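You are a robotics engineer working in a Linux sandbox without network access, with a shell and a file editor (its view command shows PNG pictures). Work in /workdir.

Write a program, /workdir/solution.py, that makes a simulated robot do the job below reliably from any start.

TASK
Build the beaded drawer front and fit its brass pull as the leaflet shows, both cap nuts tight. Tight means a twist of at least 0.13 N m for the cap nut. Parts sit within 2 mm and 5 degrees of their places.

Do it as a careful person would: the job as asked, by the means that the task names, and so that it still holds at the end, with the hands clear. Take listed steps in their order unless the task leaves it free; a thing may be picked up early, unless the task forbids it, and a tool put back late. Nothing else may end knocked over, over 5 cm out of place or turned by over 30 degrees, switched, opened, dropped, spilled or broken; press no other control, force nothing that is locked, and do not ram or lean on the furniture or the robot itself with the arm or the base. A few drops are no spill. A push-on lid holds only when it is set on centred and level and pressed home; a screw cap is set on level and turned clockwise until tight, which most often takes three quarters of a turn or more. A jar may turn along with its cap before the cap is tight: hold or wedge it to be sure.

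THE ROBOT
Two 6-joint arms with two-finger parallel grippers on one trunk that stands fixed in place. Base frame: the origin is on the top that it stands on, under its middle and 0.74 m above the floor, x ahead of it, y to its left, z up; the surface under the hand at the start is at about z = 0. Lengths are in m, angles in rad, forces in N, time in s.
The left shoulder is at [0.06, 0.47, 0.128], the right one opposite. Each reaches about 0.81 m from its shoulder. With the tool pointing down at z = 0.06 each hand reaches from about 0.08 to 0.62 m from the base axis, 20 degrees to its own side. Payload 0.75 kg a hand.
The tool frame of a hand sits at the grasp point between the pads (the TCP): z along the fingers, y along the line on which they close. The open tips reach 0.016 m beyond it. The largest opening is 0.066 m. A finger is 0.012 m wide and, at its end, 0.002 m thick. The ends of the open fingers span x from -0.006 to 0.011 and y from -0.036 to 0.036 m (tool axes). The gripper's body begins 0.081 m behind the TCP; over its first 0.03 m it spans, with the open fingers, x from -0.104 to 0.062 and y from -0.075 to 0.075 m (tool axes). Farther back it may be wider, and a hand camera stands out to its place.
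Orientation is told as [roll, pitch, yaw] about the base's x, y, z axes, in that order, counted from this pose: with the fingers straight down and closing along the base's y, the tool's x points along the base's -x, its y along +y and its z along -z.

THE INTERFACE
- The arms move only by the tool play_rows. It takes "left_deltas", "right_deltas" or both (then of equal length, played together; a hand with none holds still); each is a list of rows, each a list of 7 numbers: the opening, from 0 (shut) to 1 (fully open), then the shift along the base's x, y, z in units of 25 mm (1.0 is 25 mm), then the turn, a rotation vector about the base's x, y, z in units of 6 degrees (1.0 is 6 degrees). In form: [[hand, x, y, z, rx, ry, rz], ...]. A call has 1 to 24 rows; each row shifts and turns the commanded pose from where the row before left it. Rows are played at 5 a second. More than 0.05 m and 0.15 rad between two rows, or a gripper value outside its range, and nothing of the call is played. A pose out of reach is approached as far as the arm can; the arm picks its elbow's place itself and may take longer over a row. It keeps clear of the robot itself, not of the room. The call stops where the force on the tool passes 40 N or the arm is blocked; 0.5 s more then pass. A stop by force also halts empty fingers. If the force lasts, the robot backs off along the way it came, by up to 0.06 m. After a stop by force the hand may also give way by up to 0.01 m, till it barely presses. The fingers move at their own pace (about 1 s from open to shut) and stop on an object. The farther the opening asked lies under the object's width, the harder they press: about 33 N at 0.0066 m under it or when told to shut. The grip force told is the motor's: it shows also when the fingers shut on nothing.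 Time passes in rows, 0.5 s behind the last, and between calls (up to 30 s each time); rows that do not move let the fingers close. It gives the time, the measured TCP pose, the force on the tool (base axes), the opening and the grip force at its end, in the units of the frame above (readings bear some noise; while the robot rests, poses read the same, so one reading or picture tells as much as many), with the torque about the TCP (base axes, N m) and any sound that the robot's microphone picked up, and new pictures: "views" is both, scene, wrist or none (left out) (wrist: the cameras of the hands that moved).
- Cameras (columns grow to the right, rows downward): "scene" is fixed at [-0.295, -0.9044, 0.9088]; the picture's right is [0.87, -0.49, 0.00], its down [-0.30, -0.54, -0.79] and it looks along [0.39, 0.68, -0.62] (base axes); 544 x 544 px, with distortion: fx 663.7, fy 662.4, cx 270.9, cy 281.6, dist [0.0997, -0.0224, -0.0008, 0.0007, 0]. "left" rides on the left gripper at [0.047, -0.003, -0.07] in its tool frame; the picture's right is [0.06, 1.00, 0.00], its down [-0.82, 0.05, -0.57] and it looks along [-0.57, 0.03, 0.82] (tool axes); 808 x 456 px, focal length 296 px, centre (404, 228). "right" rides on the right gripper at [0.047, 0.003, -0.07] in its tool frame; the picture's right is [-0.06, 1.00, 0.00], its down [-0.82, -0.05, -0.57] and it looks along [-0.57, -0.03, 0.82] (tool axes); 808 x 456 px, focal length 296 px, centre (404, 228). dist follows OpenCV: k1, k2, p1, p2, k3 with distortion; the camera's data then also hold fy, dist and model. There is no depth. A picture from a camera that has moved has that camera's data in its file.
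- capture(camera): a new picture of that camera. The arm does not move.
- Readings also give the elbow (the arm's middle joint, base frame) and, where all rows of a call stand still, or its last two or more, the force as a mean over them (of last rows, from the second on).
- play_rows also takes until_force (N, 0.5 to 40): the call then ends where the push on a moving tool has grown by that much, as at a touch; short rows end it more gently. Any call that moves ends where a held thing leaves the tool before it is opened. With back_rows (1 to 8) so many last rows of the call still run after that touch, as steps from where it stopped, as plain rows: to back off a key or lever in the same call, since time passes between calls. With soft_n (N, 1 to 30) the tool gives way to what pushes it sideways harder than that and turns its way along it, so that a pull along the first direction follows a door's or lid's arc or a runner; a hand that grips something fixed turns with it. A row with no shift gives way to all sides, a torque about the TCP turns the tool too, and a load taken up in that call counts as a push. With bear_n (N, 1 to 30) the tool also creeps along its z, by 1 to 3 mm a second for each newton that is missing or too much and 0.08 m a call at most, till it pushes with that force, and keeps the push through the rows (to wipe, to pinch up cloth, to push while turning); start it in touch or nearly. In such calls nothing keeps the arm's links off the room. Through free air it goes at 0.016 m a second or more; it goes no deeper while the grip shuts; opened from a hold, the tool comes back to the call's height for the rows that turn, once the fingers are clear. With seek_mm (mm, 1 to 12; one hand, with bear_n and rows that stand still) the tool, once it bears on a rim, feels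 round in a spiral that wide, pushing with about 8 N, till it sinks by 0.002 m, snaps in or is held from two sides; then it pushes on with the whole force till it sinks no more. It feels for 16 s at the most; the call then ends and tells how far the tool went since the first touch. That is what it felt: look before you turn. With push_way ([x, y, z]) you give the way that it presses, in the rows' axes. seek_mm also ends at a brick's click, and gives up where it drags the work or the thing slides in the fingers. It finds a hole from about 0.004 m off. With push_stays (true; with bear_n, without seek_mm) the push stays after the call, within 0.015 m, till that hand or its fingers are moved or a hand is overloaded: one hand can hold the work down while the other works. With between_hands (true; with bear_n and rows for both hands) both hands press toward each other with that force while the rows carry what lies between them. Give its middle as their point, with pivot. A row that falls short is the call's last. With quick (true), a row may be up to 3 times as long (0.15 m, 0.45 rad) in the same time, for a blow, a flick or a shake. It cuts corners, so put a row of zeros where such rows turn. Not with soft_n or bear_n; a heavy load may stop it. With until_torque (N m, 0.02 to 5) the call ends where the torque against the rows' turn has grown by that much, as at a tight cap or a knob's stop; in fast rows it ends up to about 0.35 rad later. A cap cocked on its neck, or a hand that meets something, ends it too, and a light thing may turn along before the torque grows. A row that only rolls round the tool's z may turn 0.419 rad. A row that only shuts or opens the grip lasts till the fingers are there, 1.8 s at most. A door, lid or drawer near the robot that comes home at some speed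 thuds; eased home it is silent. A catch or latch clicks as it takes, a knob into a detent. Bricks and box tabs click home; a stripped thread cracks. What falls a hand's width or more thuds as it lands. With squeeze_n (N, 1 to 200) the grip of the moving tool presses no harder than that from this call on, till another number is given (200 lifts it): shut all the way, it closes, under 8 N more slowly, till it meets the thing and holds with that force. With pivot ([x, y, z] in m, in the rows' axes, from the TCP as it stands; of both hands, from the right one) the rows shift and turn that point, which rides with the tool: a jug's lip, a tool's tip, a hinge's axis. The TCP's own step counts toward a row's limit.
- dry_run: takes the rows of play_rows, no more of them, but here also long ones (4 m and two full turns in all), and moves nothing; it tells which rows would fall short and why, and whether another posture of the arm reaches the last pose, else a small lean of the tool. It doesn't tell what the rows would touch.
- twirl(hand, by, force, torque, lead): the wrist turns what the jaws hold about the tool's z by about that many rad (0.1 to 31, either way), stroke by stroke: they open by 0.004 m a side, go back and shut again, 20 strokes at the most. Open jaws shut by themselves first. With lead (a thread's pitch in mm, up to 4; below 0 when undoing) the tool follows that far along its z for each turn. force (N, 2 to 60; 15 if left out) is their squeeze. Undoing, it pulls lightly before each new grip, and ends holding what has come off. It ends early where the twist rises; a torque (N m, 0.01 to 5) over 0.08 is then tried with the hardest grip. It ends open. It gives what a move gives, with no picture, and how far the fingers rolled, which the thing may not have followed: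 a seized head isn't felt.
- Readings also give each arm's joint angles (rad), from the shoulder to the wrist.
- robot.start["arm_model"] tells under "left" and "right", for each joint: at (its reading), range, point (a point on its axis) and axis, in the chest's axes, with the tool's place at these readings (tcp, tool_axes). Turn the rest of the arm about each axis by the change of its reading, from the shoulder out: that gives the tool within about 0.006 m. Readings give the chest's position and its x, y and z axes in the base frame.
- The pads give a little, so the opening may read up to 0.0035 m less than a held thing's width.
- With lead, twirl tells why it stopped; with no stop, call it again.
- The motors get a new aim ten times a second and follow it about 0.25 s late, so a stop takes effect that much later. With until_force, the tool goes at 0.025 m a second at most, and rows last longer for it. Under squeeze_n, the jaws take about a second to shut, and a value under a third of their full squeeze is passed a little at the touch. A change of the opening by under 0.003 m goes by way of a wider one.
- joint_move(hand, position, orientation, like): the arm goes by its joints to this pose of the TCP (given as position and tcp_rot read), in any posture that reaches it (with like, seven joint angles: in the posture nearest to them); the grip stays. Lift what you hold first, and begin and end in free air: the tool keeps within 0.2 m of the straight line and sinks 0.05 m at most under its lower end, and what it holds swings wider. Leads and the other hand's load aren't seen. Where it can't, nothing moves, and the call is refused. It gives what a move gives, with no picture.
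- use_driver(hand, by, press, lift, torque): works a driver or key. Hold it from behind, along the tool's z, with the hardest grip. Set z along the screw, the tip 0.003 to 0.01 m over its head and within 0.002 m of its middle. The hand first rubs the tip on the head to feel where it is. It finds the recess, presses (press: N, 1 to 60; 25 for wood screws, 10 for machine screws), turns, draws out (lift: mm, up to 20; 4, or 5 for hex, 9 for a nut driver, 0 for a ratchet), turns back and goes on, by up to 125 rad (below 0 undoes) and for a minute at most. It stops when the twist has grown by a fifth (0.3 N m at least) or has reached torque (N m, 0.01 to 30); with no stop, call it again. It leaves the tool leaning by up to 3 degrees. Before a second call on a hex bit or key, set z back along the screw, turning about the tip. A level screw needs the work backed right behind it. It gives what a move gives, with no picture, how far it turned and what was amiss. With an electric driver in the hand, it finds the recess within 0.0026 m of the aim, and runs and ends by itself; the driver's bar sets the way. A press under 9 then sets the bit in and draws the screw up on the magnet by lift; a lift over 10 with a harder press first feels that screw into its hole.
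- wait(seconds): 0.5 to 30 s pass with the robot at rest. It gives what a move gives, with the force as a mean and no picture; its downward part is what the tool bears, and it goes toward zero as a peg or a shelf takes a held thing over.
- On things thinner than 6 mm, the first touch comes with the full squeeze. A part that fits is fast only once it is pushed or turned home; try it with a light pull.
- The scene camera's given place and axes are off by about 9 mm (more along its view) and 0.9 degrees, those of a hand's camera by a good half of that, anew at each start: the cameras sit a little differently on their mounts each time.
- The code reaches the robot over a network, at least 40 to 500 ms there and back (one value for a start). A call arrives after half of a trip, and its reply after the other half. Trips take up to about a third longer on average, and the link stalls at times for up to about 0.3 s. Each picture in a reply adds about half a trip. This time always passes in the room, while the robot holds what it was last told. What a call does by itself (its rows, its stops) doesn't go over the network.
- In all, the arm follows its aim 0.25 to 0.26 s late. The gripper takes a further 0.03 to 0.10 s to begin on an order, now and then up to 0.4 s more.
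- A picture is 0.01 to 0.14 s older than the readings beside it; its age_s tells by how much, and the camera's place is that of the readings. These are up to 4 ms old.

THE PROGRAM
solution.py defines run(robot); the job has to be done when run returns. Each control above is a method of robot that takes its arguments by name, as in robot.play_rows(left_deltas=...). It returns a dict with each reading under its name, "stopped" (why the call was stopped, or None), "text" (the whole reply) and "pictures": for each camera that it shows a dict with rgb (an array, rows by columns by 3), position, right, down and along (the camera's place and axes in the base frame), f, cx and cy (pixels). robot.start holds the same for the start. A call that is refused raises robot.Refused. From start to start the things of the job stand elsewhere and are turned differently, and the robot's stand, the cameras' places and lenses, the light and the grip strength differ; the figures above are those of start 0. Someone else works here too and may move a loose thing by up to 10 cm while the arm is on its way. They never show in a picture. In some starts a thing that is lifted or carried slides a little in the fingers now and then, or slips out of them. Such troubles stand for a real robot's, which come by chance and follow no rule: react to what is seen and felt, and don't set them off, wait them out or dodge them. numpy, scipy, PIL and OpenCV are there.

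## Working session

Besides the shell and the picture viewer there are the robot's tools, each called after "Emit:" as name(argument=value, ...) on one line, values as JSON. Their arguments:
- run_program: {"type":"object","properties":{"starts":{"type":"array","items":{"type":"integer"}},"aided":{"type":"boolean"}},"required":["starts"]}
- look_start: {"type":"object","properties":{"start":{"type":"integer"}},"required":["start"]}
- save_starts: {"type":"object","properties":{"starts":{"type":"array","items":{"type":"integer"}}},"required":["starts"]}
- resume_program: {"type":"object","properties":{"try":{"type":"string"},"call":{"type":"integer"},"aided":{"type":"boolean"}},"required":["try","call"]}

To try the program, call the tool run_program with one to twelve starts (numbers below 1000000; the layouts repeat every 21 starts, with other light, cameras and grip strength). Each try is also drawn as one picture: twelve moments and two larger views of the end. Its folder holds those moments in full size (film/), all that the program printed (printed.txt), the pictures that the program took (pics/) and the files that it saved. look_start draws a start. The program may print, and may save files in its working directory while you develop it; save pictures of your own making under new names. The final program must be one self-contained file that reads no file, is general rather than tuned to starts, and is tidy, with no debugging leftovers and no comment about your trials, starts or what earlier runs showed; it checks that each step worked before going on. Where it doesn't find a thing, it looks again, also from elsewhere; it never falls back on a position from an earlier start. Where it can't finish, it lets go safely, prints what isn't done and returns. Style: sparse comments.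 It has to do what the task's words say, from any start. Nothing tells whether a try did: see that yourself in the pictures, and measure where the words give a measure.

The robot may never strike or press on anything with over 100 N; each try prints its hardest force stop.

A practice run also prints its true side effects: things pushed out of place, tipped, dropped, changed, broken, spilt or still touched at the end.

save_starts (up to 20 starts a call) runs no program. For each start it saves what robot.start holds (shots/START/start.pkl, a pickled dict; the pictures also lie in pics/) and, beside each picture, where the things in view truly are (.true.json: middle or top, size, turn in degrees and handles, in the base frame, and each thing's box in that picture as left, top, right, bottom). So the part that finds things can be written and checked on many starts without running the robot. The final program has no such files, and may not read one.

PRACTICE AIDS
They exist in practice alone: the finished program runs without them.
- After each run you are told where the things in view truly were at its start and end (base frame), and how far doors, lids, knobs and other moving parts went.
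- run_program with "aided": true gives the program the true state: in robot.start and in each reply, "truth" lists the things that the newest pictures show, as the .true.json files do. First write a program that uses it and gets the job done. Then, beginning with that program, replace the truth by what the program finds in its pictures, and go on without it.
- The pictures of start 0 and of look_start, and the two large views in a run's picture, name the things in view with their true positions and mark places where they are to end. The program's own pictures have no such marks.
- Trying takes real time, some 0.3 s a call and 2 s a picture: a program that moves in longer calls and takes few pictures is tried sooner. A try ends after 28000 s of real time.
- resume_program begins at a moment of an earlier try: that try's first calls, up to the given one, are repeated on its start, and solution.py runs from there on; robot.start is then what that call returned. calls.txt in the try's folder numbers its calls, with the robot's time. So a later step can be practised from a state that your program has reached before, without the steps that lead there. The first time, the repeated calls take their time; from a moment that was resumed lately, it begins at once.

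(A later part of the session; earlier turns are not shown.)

```bash
cd /workdir && wc -l src/*.py && cat dev/mk.sh dev/final.sh dev/r1.py && cat src/a_geom.py src/b_belief.py
```

```text
   208 src/a_geom.py
   180 src/b_belief.py
   278 src/c_view.py
   408 src/d_world.py
   132 src/e_arm.py
   204 src/f_plan.py
   653 src/g_job.py
  2063 total
#!/bin/bash
cd /workdir; cat src/[a-z]_*.py dev/tail.py "$@" > solution.py; python -m py_compile solution.py && wc -l solution.py
#!/bin/bash
cd /workdir; cat src/[a-z]_*.py | grep -vE '^ *(note|checkpoint)\(' > ${1:-solution.py}; python -m py_compile ${1:-solution.py} && wc -l ${1:-solution.py}
def run(robot):
    try:
        job=_job(robot); job.work(); job.finish()
    except Exception as e:
        note(_tb.format_exc()); print('FAIL',repr(e)[:100])
"""Builds the beaded drawer front and fits its brass pull.

A Kalman filter holds the arms' calibration and the pose of every part; it is fed by fitting
the parts' outlines to the hand cameras' pictures. Each part is looked at, carried, lined up
in view of its place, set down and checked.
"""
import itertools

import cv2
import numpy as np
from scipy.spatial import ConvexHull
from scipy.spatial.transform import Rotation

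MM = 1e-3
DOWN = np.diag([-1.0, 1.0, -1.0, 1.0])
norm = np.linalg.norm


# ---------------------------------------------------------------- geometry

def pose(R=None, p=(0, 0, 0)):
    T = np.eye(4)
    if R is not None:
        T[:3, :3] = R
    T[:3, 3] = p
    return T


def shift(x=0.0, y=0.0, z=0.0):
    return pose(None, (x, y, z))


def turn(axis, angle):
    i, j = (axis + 1) % 3, (axis + 2) % 3
    T = np.zeros((*np.shape(angle), 4, 4))
    T[..., axis, axis] = T[..., 3, 3] = 1
    T[..., i, i] = T[..., j, j] = np.cos(angle)
    T[..., j, i] = np.sin(angle)
    T[..., i, j] = -T[..., j, i]
    return T


def flat(x, y, z, yaw):
    return shift(x, y, z) @ turn(2, yaw)


def yaw_of(T):
    return np.arctan2(T[1, 0], T[0, 0])


def inv(T):
    return pose(T[:3, :3].T, -T[:3, :3].T @ T[:3, 3])


def apply(T, points):
    if T.ndim > 2:
        return points @ np.swapaxes(T[..., :3, :3], -1, -2) + T[..., None, :3, 3]
    return np.asarray(points) @ T[:3, :3].T + T[:3, 3]


def expand(v):
    return pose(cv2.Rodrigues(np.array(v[3:], float))[0], v[:3])


def rotvec(R):
    return Rotation.from_matrix(R[:3, :3]).as_rotvec()


def offset(T):
    return np.r_[T[:3, 3], rotvec(T)]


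def adjoint(T):
    R = T[:3, :3]
    return np.block([[R, np.cross(T[:3, 3], R.T).T], [np.zeros((3, 3)), R]])


def spread(*sigma):
    """Covariance of a pose from its standard deviations in mm and mrad."""
    return np.diag(np.square(np.array(sigma, float) * MM))


def wrap(angle, period=2 * np.pi):
    return (angle + period / 2) % period - period / 2


# ---------------------------------------------------------------- shapes

GROUND, WOOD, DOWEL, BRASS, STEEL, DARK, FINGER, KNUCKLE = range(8)
YELLOWNESS = np.array([0.25, 0.0, 0.45, 0.7, -0.5, -0.5, -0.4, -0.4])


class Solid:
    """A convex body of one material."""

    def __init__(self, points, stuff):
        self.points, self.stuff = np.array(points, float), stuff
        hull = ConvexHull(self.points)
        _, first, face = np.unique(hull.equations.round(5) + 0.0, axis=0,
                                   return_index=True, return_inverse=True)
        face = face.ravel()
        self.planes = hull.equations[first]
        self.edges = np.array([(*np.delete(hull.simplices[i], k), face[i], face[j])
                               for i, near in enumerate(hull.neighbors)
                               for k, j in enumerate(near) if face[i] < face[j]])
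        normals = self.planes[self.edges[:, 2:], :3]
        self.sharp = (normals[:, 0] * normals[:, 1]).sum(1) < 0.3
        self.centre = self.points.mean(0)
        self.radius = norm(self.points - self.centre, axis=1).max()

    def hit(self, eye, rays):
        depth = np.full(len(rays), np.inf)
        to = self.centre - eye
        near = (rays @ to) ** 2 >= (to @ to - self.radius ** 2) * (rays * rays).sum(1)
        if near.any():
            slope = rays[near] @ self.planes[:, :3].T + 1e-12
            t = -(self.planes[:, :3] @ eye + self.planes[:, 3]) / slope
            enter = np.where(slope < 0, t, -np.inf).max(1)
            leave = np.where(slope > 0, t, np.inf).min(1)
            depth[near] = np.where((enter < leave) & (enter > 0), enter, np.inf)
        return depth

    def distance(self, point):
        return (self.planes @ np.r_[point, 1]).max()


def block(length, width, low, high, stuff):
    corners = itertools.product((-length / 2, length / 2), (-width / 2, width / 2), (low, high))
    return Solid(np.array(list(corners)) * MM, stuff)


def lathe(profile, stuff, x=0, y=0, sides=16):
    angles = np.arange(sides) * 2 * np.pi / sides
    return Solid([np.array([x + r * np.cos(a), y + r * np.sin(a), z]) * MM
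                  for r, z in profile for a in angles], stuff)


def moulding(length):
    arc = [(4.4 * np.cos(a), 17.6 + 4.4 * np.sin(a)) for a in np.radians([0, 25, 50, 75])]
    half = [(3.0, 0), (4.4, 1.5), *arc, (0, 22)]
    return Solid([np.array([end * length / 2, side * y, z]) * MM
                  for end in (-1, 1) for side in (-1, 1) for y, z in half], BRASS)


class Shape:
    """Solids, and rings round the mouths of holes; the origin is the bottom's middle.

    turns: in how many ways it looks the same from above; depth: how far under its top it is gripped;
    upright: where the standing part's frame lies in that of a toppled one.
    """

    def __init__(self, kind, solids, rings=(), turns=2, depth=0.0):
        self.kind, self.solids, self.rings, self.depth = kind, list(solids), list(rings), depth * MM
        self.turns = turn(2, np.arange(turns) * 2 * np.pi / turns)
        points = np.vstack([s.points for s in self.solids])
        self.size = np.ptp(points, axis=0)
        self.corners = np.array(list(itertools.product(*zip(points.min(0), points.max(0)))))
        self.upright, self.fall_axis = np.eye(4), None

    def moved(self, T):
        return [Solid(apply(T, s.points), s.stuff) for s in self.solids], [apply(T, r) for r in self.rings]

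    def joined(self, other, T):
        return Shape(self.kind, self.solids + other.moved(T)[0])

    def rolled(self, axis, degrees):
        """The pose in which it rests on the origin when it is turned over by so much."""
        T = turn(axis, np.radians(degrees)) @ shift(z=-self.size[2] / 2)
        return shift(z=-min(apply(T, s.points)[:, 2].min() for s in self.solids)) @ T

    def toppled(self, axis, degrees, turns, depth):
        shape = Shape(self.kind, *self.moved(self.rolled(axis, degrees)), turns, depth)
        shape.upright, shape.fall_axis = self.rolled(axis, degrees), axis
        return shape


def holes(places, heights, radius):
    angles = np.arange(17) * np.pi / 8
    circle = 1.02 * radius * np.c_[np.cos(angles), np.sin(angles), 0 * angles]
    return [(circle + (x, 0, z)) * MM for x in places for z in heights]


def finger_shape(width):
    wedge = [(x, y, 16) for x in (-2.5, 7.7) for y in (0.1, 0.9)]
    wedge += [(x, y, -55) for x in (-28.4, 21.6) for y in (7.5, 33.4)]
    knuckle = [(25.5 + 8 * np.cos(a), y, -56 + 8 * np.sin(a))
               for a in np.arange(10) * np.pi / 5 for y in (7.5, 26)]
    return Shape('fingers', (Solid((np.array(points) * MM + (0, width / 2, 0)) * (1, side, 1), stuff)
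                             for points, stuff in ((wedge, FINGER), (knuckle, KNUCKLE)) for side in (-1, 1)))


DOWELS = [(a * x, b * y) for x, y in ((70, 70), (130, 50)) for a in (-1, 1) for b in (-1, 1)]
FRONT, FOOT, BAR, NUT = 'drawer front', 'foot', 'pull bar', 'cap nut'
FRAMES = 'short frame piece', 'long frame piece'
SHAPES = {shape.kind: shape for shape in (
    Shape(FRONT, [block(300, 180, 0, 12, WOOD), block(200, 80, 12, 26, DARK)]
          + [lathe([(3, 26), (3, 62)], STEEL, x) for x in (-48, 48)]
          + [lathe([(4, 12), (4, 23), (2.5, 26)], DOWEL, x, y, 12) for x, y in DOWELS]),
    Shape('short frame piece', [block(180, 40, 0, 14, DARK)], holes((-50, 50), [14], 4.5), 2, 9.5),
    Shape('long frame piece', [block(218, 40, 0, 14, DARK)], holes((-70, 70), [14], 4.5), 2, 9.5),
    Shape('long bead', [moulding(218)], (), 2, 9.5),
    Shape('short bead', [moulding(79)], (), 2, 9.5),
    Shape(FOOT, [block(16, 16, 0, 20, BRASS)], holes([0], (0, 20), 3.7), 4, 12),
    Shape(BAR, [block(124, 16, 0, 8, BRASS)], holes((-48, 48), (0, 8), 3.8), 2, 6.5),
    Shape(NUT, [lathe([(10.5, 0), (10.5, 12.7), (5, 14.3)], BRASS, sides=24)], holes([0], [0], 3.4), 12, 9.5))}
TOPPLED = [SHAPES[kind].toppled(*way) for kind, *way in (
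    ('long bead', 0, 90, 1, 8), ('long bead', 0, 180, 2, 9.5), ('short bead', 0, 90, 1, 8),
    ('short bead', 0, 180, 2, 9.5), (FOOT, 1, 90, 2, 10), (BAR, 0, 90, 2, 8), (NUT, 1, 90, 1, 13), (NUT, 1, 180, 12, 8))]

# ---------------------------------------------------------------- what is known

class Belief:
    """Joint covariance of the errors of all arms and things."""

    def __init__(self):
        self.P = np.zeros((240, 240))
        self.free = list(range(len(self.P) // 6))
        self.nodes = []

    def enrol(self, node, covariance):
        blocks = [self.free.pop(0) for _ in range(len(covariance) // 6)]
        node.index = np.concatenate([6 * b + np.arange(6) for b in blocks])
        self.nodes.append(node)
        self.loosen(node.index, covariance)

    def forget(self, node):
        self.P[node.index] = self.P[:, node.index] = 0
        self.free += list(node.index[::6] // 6)
        self.nodes.remove(node)

    def loosen(self, index, covariance):
        self.P[np.ix_(index, index)] += covariance

    def rewrite(self, index, rows):
        self.P[index] = rows @ self.P
        self.P[:, index] = self.P @ rows.T

    def relative(self, node, base=None):
        """Pose of a node seen from another, and how its error, in its own axes, follows the state."""
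        T, A = node.frame()
        B, C = base.frame() if base else (np.eye(4), 0)
        return inv(B) @ T, adjoint(inv(T)) @ (A - C)

    def update(self, H, noise, information, evidence):
        """Takes in a measurement of H @ error + noise, given in information form."""
        S = H @ self.P @ H.T + noise
        gain = self.P @ H.T @ np.linalg.inv(S)
        after = np.linalg.inv(np.linalg.inv(S) + information)
        self.P -= gain @ (S - after) @ gain.T
        self.P = (self.P + self.P.T) / 2
        change = gain @ after @ evidence
        for node in self.nodes:
            node.correct(change[node.index])

    def observe(self, H, miss, sigma):
        information = np.diag(1 / np.square(sigma))
        self.update(H, 1e-10 * np.eye(len(H)), information, information @ miss)


class Thing:
    """A rigid thing that lies in the room or rides on a parent."""

    def __init__(self, belief, shape, local, covariance, parent=None):
        self.belief, self.shape, self.local, self.parent = belief, shape, local, parent
        self.kind, self.may_be_inverted = shape and shape.kind, False
        belief.enrol(self, covariance)

    @property
    def pose(self):
        return self.parent.pose @ self.local if self.parent else self.local

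    def frame(self):
        B, A = self.parent.frame() if self.parent else (np.eye(4), np.zeros((6, len(self.belief.P))))
        T = B @ self.local
        A[:, self.index] += adjoint(T)
        return T, A

    def correct(self, change):
        self.local = self.local @ expand(change)

    def loosen(self, *sigma):
        self.belief.loosen(self.index, spread(*sigma))

    def relabel(self, symmetry):
        self.belief.rewrite(self.index, adjoint(inv(symmetry)) @ np.eye(len(self.belief.P))[self.index])
        self.local = self.local @ symmetry

    def attach(self, parent):
        self.local, H = self.belief.relative(self, parent)
        self.belief.rewrite(self.index, H)
        self.parent = parent


class Linkage:
    """An arm's kinematics, with the offsets and the sag that its readings leave out."""

    AXES = (2, 1, 1, 2, 1, 2)
    LOW = np.array([-3.0, -1.55, 0.27, -1.5, 0.35, -2.98])
    HIGH = np.array([3.0, 1.38, 2.8, 1.5, 2.15, 2.98])
    WOBBLE = spread(0.8, 0.8, 0.8, 2.5, 2.5, 3)

    def __init__(self, belief, side, start):
        self.belief, self.side = belief, side
        model = start['arm_model'][side]
        joints = np.array([p for p, a in zip(model['point'], model['axis']) if norm(a) > 0.5])
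        self.shoulder = joints[1] + start['chest position']
        self.links = norm(np.diff([joints[1], joints[2], joints[4], model['tcp']], axis=0), axis=1)
        self.error = np.zeros(18)
        covariance = np.diag(np.r_[[0.025] * 6, 0, 0.02, 0.02, 0, 0.02, 0, [0] * 6] ** 2)
        covariance[12:, 12:] = self.WOBBLE
        belief.enrol(self, covariance)
        self.q = self.solve(self.reading(start))
        self.width = start[side + '_grip_width']
        mount = inv(self.reading(start)) @ camera_pose(start['pictures'][side])
        self.camera = Thing(belief, None, mount, spread(6, 6, 6, 10, 10, 10), self)

    def reading(self, reply):
        R = Rotation.from_euler('xyz', reply[self.side + '_tcp_rot']).as_matrix()
        return pose(R, reply[self.side + '_position']) @ DOWN

    def take(self, reply):
        q = self.solve(self.reading(reply))
        keep = np.exp(-norm(q - self.q) / 1.5)
        wobble = self.index[12:]
        self.belief.rewrite(wobble, keep * np.eye(len(self.belief.P))[wobble])
        self.belief.loosen(wobble, (1 - keep ** 2) * self.WOBBLE)
        self.error[12:] *= keep
        self.q, self.width = q, reply[self.side + '_grip_width']

    def chain(self, q):
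        """Tool pose at these joint angles, and each joint's twist about the origin."""
        T, points, axes = shift(*self.shoulder), [], []
        for axis, angle, link in zip(self.AXES, q, (0, *self.links[:2], 0, 0, self.links[2])):
            points.append(T[:3, 3])
            axes.append(T[:3, axis])
            T = T @ turn(axis, angle) @ shift(z=link)
        return T, np.hstack([np.cross(points, axes), axes]).T

    def solve(self, T):
        """Joint angles for a tool pose, or for a stack of them."""
        upper, fore, hand = self.links
        x, y, z = np.moveaxis(T[..., :3, 3] - hand * T[..., :3, 2] - self.shoulder, -1, 0)
        bend = (x * x + y * y + z * z - upper ** 2 - fore ** 2) / (2 * upper * fore)
        elbow = np.arccos(np.clip(bend, -1, 1))
        lift = np.arctan2(np.hypot(x, y), z) - np.arctan2(fore * np.sin(elbow), upper + fore * np.cos(elbow))
        waist = np.arctan2(y, x)
        W = np.swapaxes(turn(2, waist) @ turn(1, lift + elbow), -1, -2) @ T
        return np.stack([waist, lift, elbow, np.arctan2(W[..., 1, 2], W[..., 0, 2]),
                         np.arccos(np.clip(W[..., 2, 2], -1, 1)), np.arctan2(W[..., 2, 1], -W[..., 2, 0])], -1)

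    def levers(self, q):
        T, twists = self.chain(q)
        return twists[2] + twists[3] * T[1, 3] - twists[4] * T[0, 3]

    def slack(self, q):
        return self.error[:6] + self.error[6:12] * self.levers(q)

    def true_pose(self, q):
        return self.chain(q + self.slack(q))[0] @ expand(self.error[12:])

    def joints_for(self, T):
        q = self.solve(T @ inv(expand(self.error[12:])))
        return q - self.slack(q)

    def leeway(self, T):
        """How far the joint nearest to its limit is from it."""
        q = self.solve(T) - self.slack(self.q)
        return np.minimum(q - self.LOW, self.HIGH - q).min(-1)

    @property
    def pose(self):
        return self.true_pose(self.q)

    def frame(self):
        T, twists = self.chain(self.q + self.slack(self.q))
        T = T @ expand(self.error[12:])
        A = np.zeros((6, len(self.belief.P)))
        A[:, self.index] = np.hstack([twists, twists * self.levers(self.q), adjoint(T)])
        return T, A

    def correct(self, change):
        self.error += change


def camera_pose(picture):
    u, _, v = np.linalg.svd(np.array([picture['right'], picture['down'], picture['along']]).T)
    return pose(u @ v, picture['position'])
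```

```bash
cd /workdir && cat src/c_view.py
```

```text
# ---------------------------------------------------------------- fitting outlines to a picture

LINEAR = ((np.arange(256) / 255) ** 2.2).astype(np.float32)
NOISE = np.random.default_rng(0).standard_normal((600, 6))
NOISE[0] = 0
# bands of a bead's section that are flat at its base and curved at its top: the way they face,
# their points in mm from the middle, and the least change of lightness across them if curved
BEAD_BANDS = [((0, 0, 1), [(0, y, 10.8) for y in (-2.2, -1, 0, 1, 2.2)], 0.3),
              ((0, 1, 0), [(0, 4.3, z) for z in (5, 6.5, 7.5, 8.5)], 0.12),
              ((0, -1, 0), [(0, -4.3, z) for z in (5, 6.5, 7.5, 8.5)], 0.12)]


def expected_contrast(inside, outside):
    """Weights for the steps in yellowness and in lightness across an edge: with their signs, then without."""
    if STEEL in (inside, outside) and {inside, outside} <= {STEEL, DARK}:
        return 0, 0, 2.5, 2.0
    if inside == BRASS and outside < BRASS:
        return -1.0, 0, 2.3, 1.0
    step = YELLOWNESS[outside] - YELLOWNESS[inside]
    yellow, light = 3.3 * np.sign(step) * (abs(step) > 0.2), 0.8 * ((inside >= DARK) - (outside >= DARK))
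    return yellow, light, 0, 0 if light else 0.7 if yellow else 2.5


CONTRAST = np.array([[expected_contrast(i, o) for o in range(8)] for i in range(8)])


class Fit:
    """seen: edge points in view; support: the share of them that the picture bears out."""

    def __init__(self, step, information=None, evidence=None, seen=0.0, support=0.0, strength=0.0):
        self.step, self.information, self.evidence = step, information, evidence
        self.seen, self.support, self.strength = seen, support, strength
        self.good = seen >= 15 and support > 0.55


class View:
    """One picture of a hand camera. Poses here are in the camera's frame."""

    def __init__(self, picture):
        self.f = picture['f']
        self.centre = np.array([picture['cx'], picture['cy']]) - 0.5
        self.linear = LINEAR[picture['rgb']]
        logs = np.log(cv2.GaussianBlur(self.linear, (0, 0), 0.7) + 0.006)
        self.light = logs[..., 1].copy()
        self.red, self.yellow = logs[..., 0] - self.light, self.light - logs[..., 2]
        self.features = np.dstack([self.yellow, self.light])
        self.hide([])

    def hide(self, polygons):
        self.hidden = np.ones(self.light.shape, np.uint8)
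        self.hidden[1:-1, 1:-1] = 0
        for polygon in polygons:
            cv2.fillConvexPoly(self.hidden, cv2.convexHull(np.int32(np.round(polygon))), 1)
        self.buried = cv2.erode(self.hidden, np.ones((25, 25), np.uint8))
        self.hidden = cv2.dilate(self.hidden, np.ones((3, 3), np.uint8))

    def hide_fingers(self, shape, T):
        rows, columns = self.light.shape
        parts = [self.project(apply(T, s.points)) for s in shape.solids]
        skirts = []
        for wedge, knuckle in zip(parts[:2], parts[2:]):
            border = 0 if knuckle[:, 0].mean() < self.centre[0] else columns
            skirts.append(np.vstack([knuckle, wedge[4:], [(border, 0.78 * rows), (border, rows)]]))
        self.hide(parts + skirts)

    def project(self, points):
        return points[..., :2] / np.maximum(points[..., 2:], 0.005) * self.f + self.centre

    def rays(self, pixels):
        return np.c_[(pixels - self.centre) / self.f, np.ones(len(pixels))]

    def sample(self, image, pixels, outside=0):
        return cv2.remap(image, np.float32(pixels), None, cv2.INTER_LINEAR,
                         borderMode=cv2.BORDER_CONSTANT, borderValue=outside)

    def cast(self, scene, pixels):
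        rays = self.rays(pixels)
        depth, stuff = np.full(len(rays), np.inf), np.full(len(rays), GROUND)
        for shape, T in scene:
            eye, local = inv(T)[:3, 3], rays @ T[:3, :3]
            for solid in shape.solids:
                t = solid.hit(eye, local)
                stuff[t < depth] = solid.stuff
                depth = np.minimum(depth, t)
        return depth, stuff

    def segments(self, shape, T):
        """Silhouettes, creases and rims: their ends, a point on the inner side, material and line number."""
        eye, found = inv(T)[:3, 3], []
        for k, solid in enumerate(shape.solids):
            facing = (solid.planes[:, :3] @ eye + solid.planes[:, 3] > 0)[solid.edges[:, 2:]].sum(1)
            pick = np.flatnonzero((facing == 1) | (facing == 2) & solid.sharp & (solid.stuff < FINGER))
            ends = solid.points[solid.edges[pick, :2]]
            found.append((ends[:, 0], ends[:, 1], np.tile(solid.centre, (len(pick), 1)),
                          np.full(len(pick), solid.stuff), facing[pick] == 1))
        for ring in shape.rings:
            found.append((ring[:-1], ring[1:], np.tile(ring[1:].mean(0), (16, 1)),
                          np.full(16, shape.solids[0].stuff), np.zeros(16, bool)))
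        return [np.concatenate(column) for column in zip(*found)]

    def edge_points(self, shape, T, scene):
        """Points on the visible edges, with the contrast that each should show."""
        a, b, inner, stuff, outer = self.segments(shape, T)
        A, B = apply(T, a), apply(T, b)
        length = norm(A - B, axis=1) * self.f / np.maximum(0.09, (A[:, 2] + B[:, 2]) / 2)
        along = np.cumsum(length)
        marks = np.arange(0.5, along[-1], 2.0)
        line = np.searchsorted(along, marks)
        points = b[line] + (a - b)[line] * ((along[line] - marks) / length[line])[:, None]
        P = apply(T, points)
        pixels = self.project(P)
        shown = (P[:, 2] > 0.03) & np.all(abs(pixels - self.centre) < self.centre + 20, axis=1)
        if shown.any():
            shown[shown] = self.sample(self.buried, pixels[None, shown])[0] == 0
        long = (norm(a - b, axis=1) > 0.04)[line]
        keep = np.concatenate([group[::1 + len(group) // 220]
                               for group in (np.flatnonzero(shown & long), np.flatnonzero(shown & ~long))])
        points, P, pixels, line = points[keep], P[keep], pixels[keep], line[keep]
        normal = np.cross(A, B)
        normal = (normal * -np.sign((normal * apply(T, inner)).sum(1, keepdims=True)))[line, :2]
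        normal /= norm(normal, axis=1, keepdims=True) + 1e-12
        offsets = np.concatenate([pixels, pixels + 2.5 * normal, pixels - 2.5 * normal])
        depth, seen = (v.reshape(3, -1) for v in self.cast([(shape, T), *scene], offsets))
        inside, outside = stuff[line], seen[1]
        contrast = CONTRAST[inside, outside]
        strong = outer[line] & (contrast[:, :2] != 0).any(1)
        ok = (depth[0] > P[:, 2] - 1.2 * MM) & (seen[2] == inside)
        ok &= (inside != KNUCKLE) & (outside < FINGER) & (strong | (inside != FINGER))
        return points[ok], normal[ok], contrast[ok], line[ok], strong[ok]

    def motion(self, points, normal, T):
        P = apply(T, points)
        g = self.f / P[:, 2:] * np.c_[normal, -(normal * P[:, :2]).sum(1) / P[:, 2]] @ T[:3, :3]
        return self.project(P), np.c_[g, np.cross(points, g)]

    def profiles(self, pixels, normal, contrast, reach):
        """Edge strength at each half pixel from -reach to reach along the normals."""
        t = np.arange(-2 * reach - 3, 2 * reach + 4) / 2
        grid = pixels[:, None] + normal[:, None] * t[:, None]
        values, hidden = self.sample(self.features, grid), self.sample(self.hidden, grid, 1) > 0
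        step = values[:, 6:] - values[:, :-6]
        strength = (step * contrast[:, None, :2] + abs(step) * contrast[:, None, 2:]).sum(2)
        hidden = hidden[:, 6:] | hidden[:, :-6]
        return np.where(hidden, 0, strength), hidden

    def locate(self, pixels, normal, at):
        """Refines edge positions on the linear colours, where blur is even on both sides."""
        t = np.arange(-4, 5) / 2
        for _ in range(2):
            colour = self.sample(self.linear, pixels[:, None] + normal[:, None] * (at[:, None] + t)[..., None])
            low, high = colour[:, 0], colour[:, -1]
            weight = (high - low) / (high + low + 0.01) ** 2
            rise = ((colour - low[:, None]) * weight[:, None]).sum(2)
            share = np.clip(rise / (rise[:, -1:] + 1e-9), 0, 1)
            at = at + np.clip(2.25 - share.sum(1) / 2, -1, 1)
        return at

    def looks(self, pixels, normal):
        """How sharp each edge is, unlike grain or shade, and how much yellower its inner side is."""
        across = self.sample(self.features, pixels[:, None] + normal[:, None] * np.arange(-8, 6)[:, None])
        bend = abs(across[:, 6:] - 2 * across[:, 4:-2] + across[:, 2:-4]) @ (1, 4)
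        inner = across[:, :8] - across[:, 10:13].mean(1, keepdims=True)
        gain = (inner[..., 0] + 0.3 * np.maximum(inner[..., 1], 0)).max(1)
        return np.tanh(bend[:, 1:].max(1)), np.tanh(5 * np.maximum(gain, 0))

    def roundness(self, shape, T):
        """Positive if the shading says that a bead's round side is where this pose has it."""
        T = T @ shape.upright
        eye, total = inv(T)[:3, 3], 0.0
        along = np.linspace(-0.46, 0.46, 50)[:, None, None] * (shape.size[0], 0, 0)
        for end, (normal, section, least) in itertools.product((1, -1), BEAD_BANDS):
            points = along + (np.array(section) * (0, 1, end) + (0, 0, 11)) * MM
            sight, pixels = eye - points[:, 0], self.project(apply(T, points))
            facing = sight * (0, 1, end) @ normal > 0.55 * norm(sight, axis=1)
            shown = facing & ~self.sample(self.hidden, pixels, 1).any(1)
            total += end * np.tanh(np.ptp(self.sample(self.light, pixels), axis=1)[shown] / least - 1).sum()
        return total

    def hollowness(self, shape, T):
        """How clearly the picture shows each hole that faces the camera, from -1 to 1, summed."""
        total, shifts = 0.0, np.array(list(itertools.product(np.arange(-2, 2.1, 0.5), repeat=2)))
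        for ring in shape.rings:
            ring = apply(T, ring[1:])
            middle = ring.mean(0)
            outward = middle - apply(T, shape.solids[0].centre)
            facing = -outward @ middle / norm(outward) / norm(middle)
            if facing > 0.25 and not self.sample(self.hidden, self.project(ring)[None], 1).any():
                inner, outer = (self.sample(self.light, shifts[:, None] + self.project(middle + f * (ring - middle)))
                                for f in (0.7, 1.3))
                total += facing * np.tanh(np.median(outer - inner, axis=1).max() / 0.15 - 1)
        return total

    def step_at(self, T, x):
        """How much lighter it is beyond this end of a frame piece than on it, if the view shows that."""
        P = apply(T, [[(x + np.sign(x) * beyond * MM, y * MM, z * MM) for y in (-12, -6, 6, 12)]
                      for beyond, z in ((-9, 14), (9, 0), (14, 0))])
        pixels = self.project(P)
        if P[..., 2].min() > 0.03 and norm(P[0, 0]) < 0.42 and not self.sample(self.hidden, pixels, 1).any():
            light = np.median(self.sample(self.light, pixels), axis=1)
            return light[1:].max() - light[0]

    def search(self, edges, T, step, S, scale):
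        """Best of many poses drawn from the prior, in ever smaller clouds."""
        points, normal, contrast, _, strong = edges
        pixels, J = self.motion(points, normal, T @ expand(step))
        root, stiffness = np.linalg.cholesky(S), np.linalg.inv(S)
        sway = np.sqrt(np.mean(np.square(J @ root).sum(1))) * scale
        reach = int(np.clip(3.5 * sway + 2, 4, 60))
        strength, hidden = self.profiles(pixels, normal, contrast, reach)
        votes = np.float32(np.where(hidden, 0.2, np.tanh(strength)))
        weight = np.where(strong, 1, 0.5) * min(1, 80 / len(points))
        move = np.zeros(6)
        while True:
            span = 2 * int(sway / 2) + 1
            soft = cv2.blur(cv2.dilate(votes, np.ones((1, span), np.uint8)), (span, 1))
            tries = move + 1.2 * scale * NOISE @ root.T
            at = np.clip(np.rint(2 * (tries @ J.T + reach)).astype(int), 0, 4 * reach)
            total = step + tries
            score = soft[np.arange(len(points)), at] @ weight - 0.5 * (total @ stiffness * total).sum(1)
            move = tries[score.argmax()]
            sway, scale = sway / 2, scale / 2
            if sway < 0.6:
                return step + move

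    def covers(self, shape, T):
        """How well a pose is shown: the share of it in view, over its distance."""
        P = apply(T, np.linspace(shape.corners, shape.corners[::-1], 7).reshape(-1, 3))
        shown = (self.sample(self.hidden, self.project(P)[None], 1)[0] == 0) & (P[:, 2] > 0.03)
        return shown.mean() / norm(T[:3, 3]) if norm(T[:3, 3]) < 0.6 else 0.0

    def best_fit(self, shape, T, S, scene, tries, starts=()):
        starts = [*starts, *NOISE[:tries] @ np.linalg.cholesky(S).T]
        return max((self.fit(shape, T, S, scene, start) for start in starts),
                   key=lambda fit: fit.strength * min(fit.seen, 40))

    def fit(self, shape, T, S, scene, step):
        """Most likely correction of the pose T, whose error has the covariance S."""
        stiffness = np.linalg.inv(S)
        for scale in (1.0, 0.4, None):
            edges = self.edge_points(shape, T @ expand(step), scene)
            if len(edges[0]) < 10:
                return Fit(step)
            if scale:
                step = self.search(edges, T, step, S, scale)
        points, normal, contrast, line, strong = edges
        rows, rounded = np.arange(len(points)), 'bead' in shape.kind
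        for tolerance in (2.0, 1.2, 0.8):
            pixels, J = self.motion(points, normal, T @ expand(step))
            strength, hidden = self.profiles(pixels, normal, contrast, 4)
            t = np.arange(-8, 9) / 2
            peak = (strength / (1 + (t / (2 * tolerance)) ** 2)).argmax(1)
            visible = ~hidden[:, 5:12].any(1)
            found = visible & (strength[rows, peak] > 0.35)
            miss = self.locate(pixels, normal, t[peak])
            # the last unknown is how far blur and glare make the outline swell
            J = np.c_[J, strong]
            prior = np.zeros((7, 7))
            prior[:6, :6], prior[6, 6] = stiffness, 1 / (1.5 if rounded else 0.3) ** 2
            variance = (0.5 ** 2 + np.bincount(line, found)[line] * 0.25 ** 2) * np.where(strong, 1, 3)
            change = np.zeros(7)
            for _ in range(3):
                weight = found / variance / (1 + ((miss - J @ change) / tolerance) ** 2) ** 2
                information = J.T @ (J * weight[:, None])
                change = np.linalg.solve(information + prior, J.T @ (weight * miss) - prior @ np.r_[step, 0])
            step = step + change[:6]
        swell = information[6, 6] + prior[6, 6]
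        information = information[:6, :6] - np.outer(information[:6, 6], information[6, :6]) / swell
        crisp, golden = self.looks(pixels + normal * (J @ change)[:, None], normal)
        agree = found & (abs(miss - J @ change) < 1.5) & ((crisp > 0.45) | ~strong)
        count = visible * np.where(strong, 1, 0.3)
        share = count / max(count.sum(), 1)
        merit = agree * np.tanh(strength[rows, peak])
        if shape.solids[0].stuff == BRASS:
            snug = 0.6 + 0.4 * agree if rounded else 0.3 + 0.7 * found * np.exp(-((miss - J @ change) / 1.0) ** 2)
            merit = np.where(strong, crisp * golden * snug, merit)
        return Fit(step, information, (information + stiffness) @ step, count.sum(), share @ agree, share @ merit)
```

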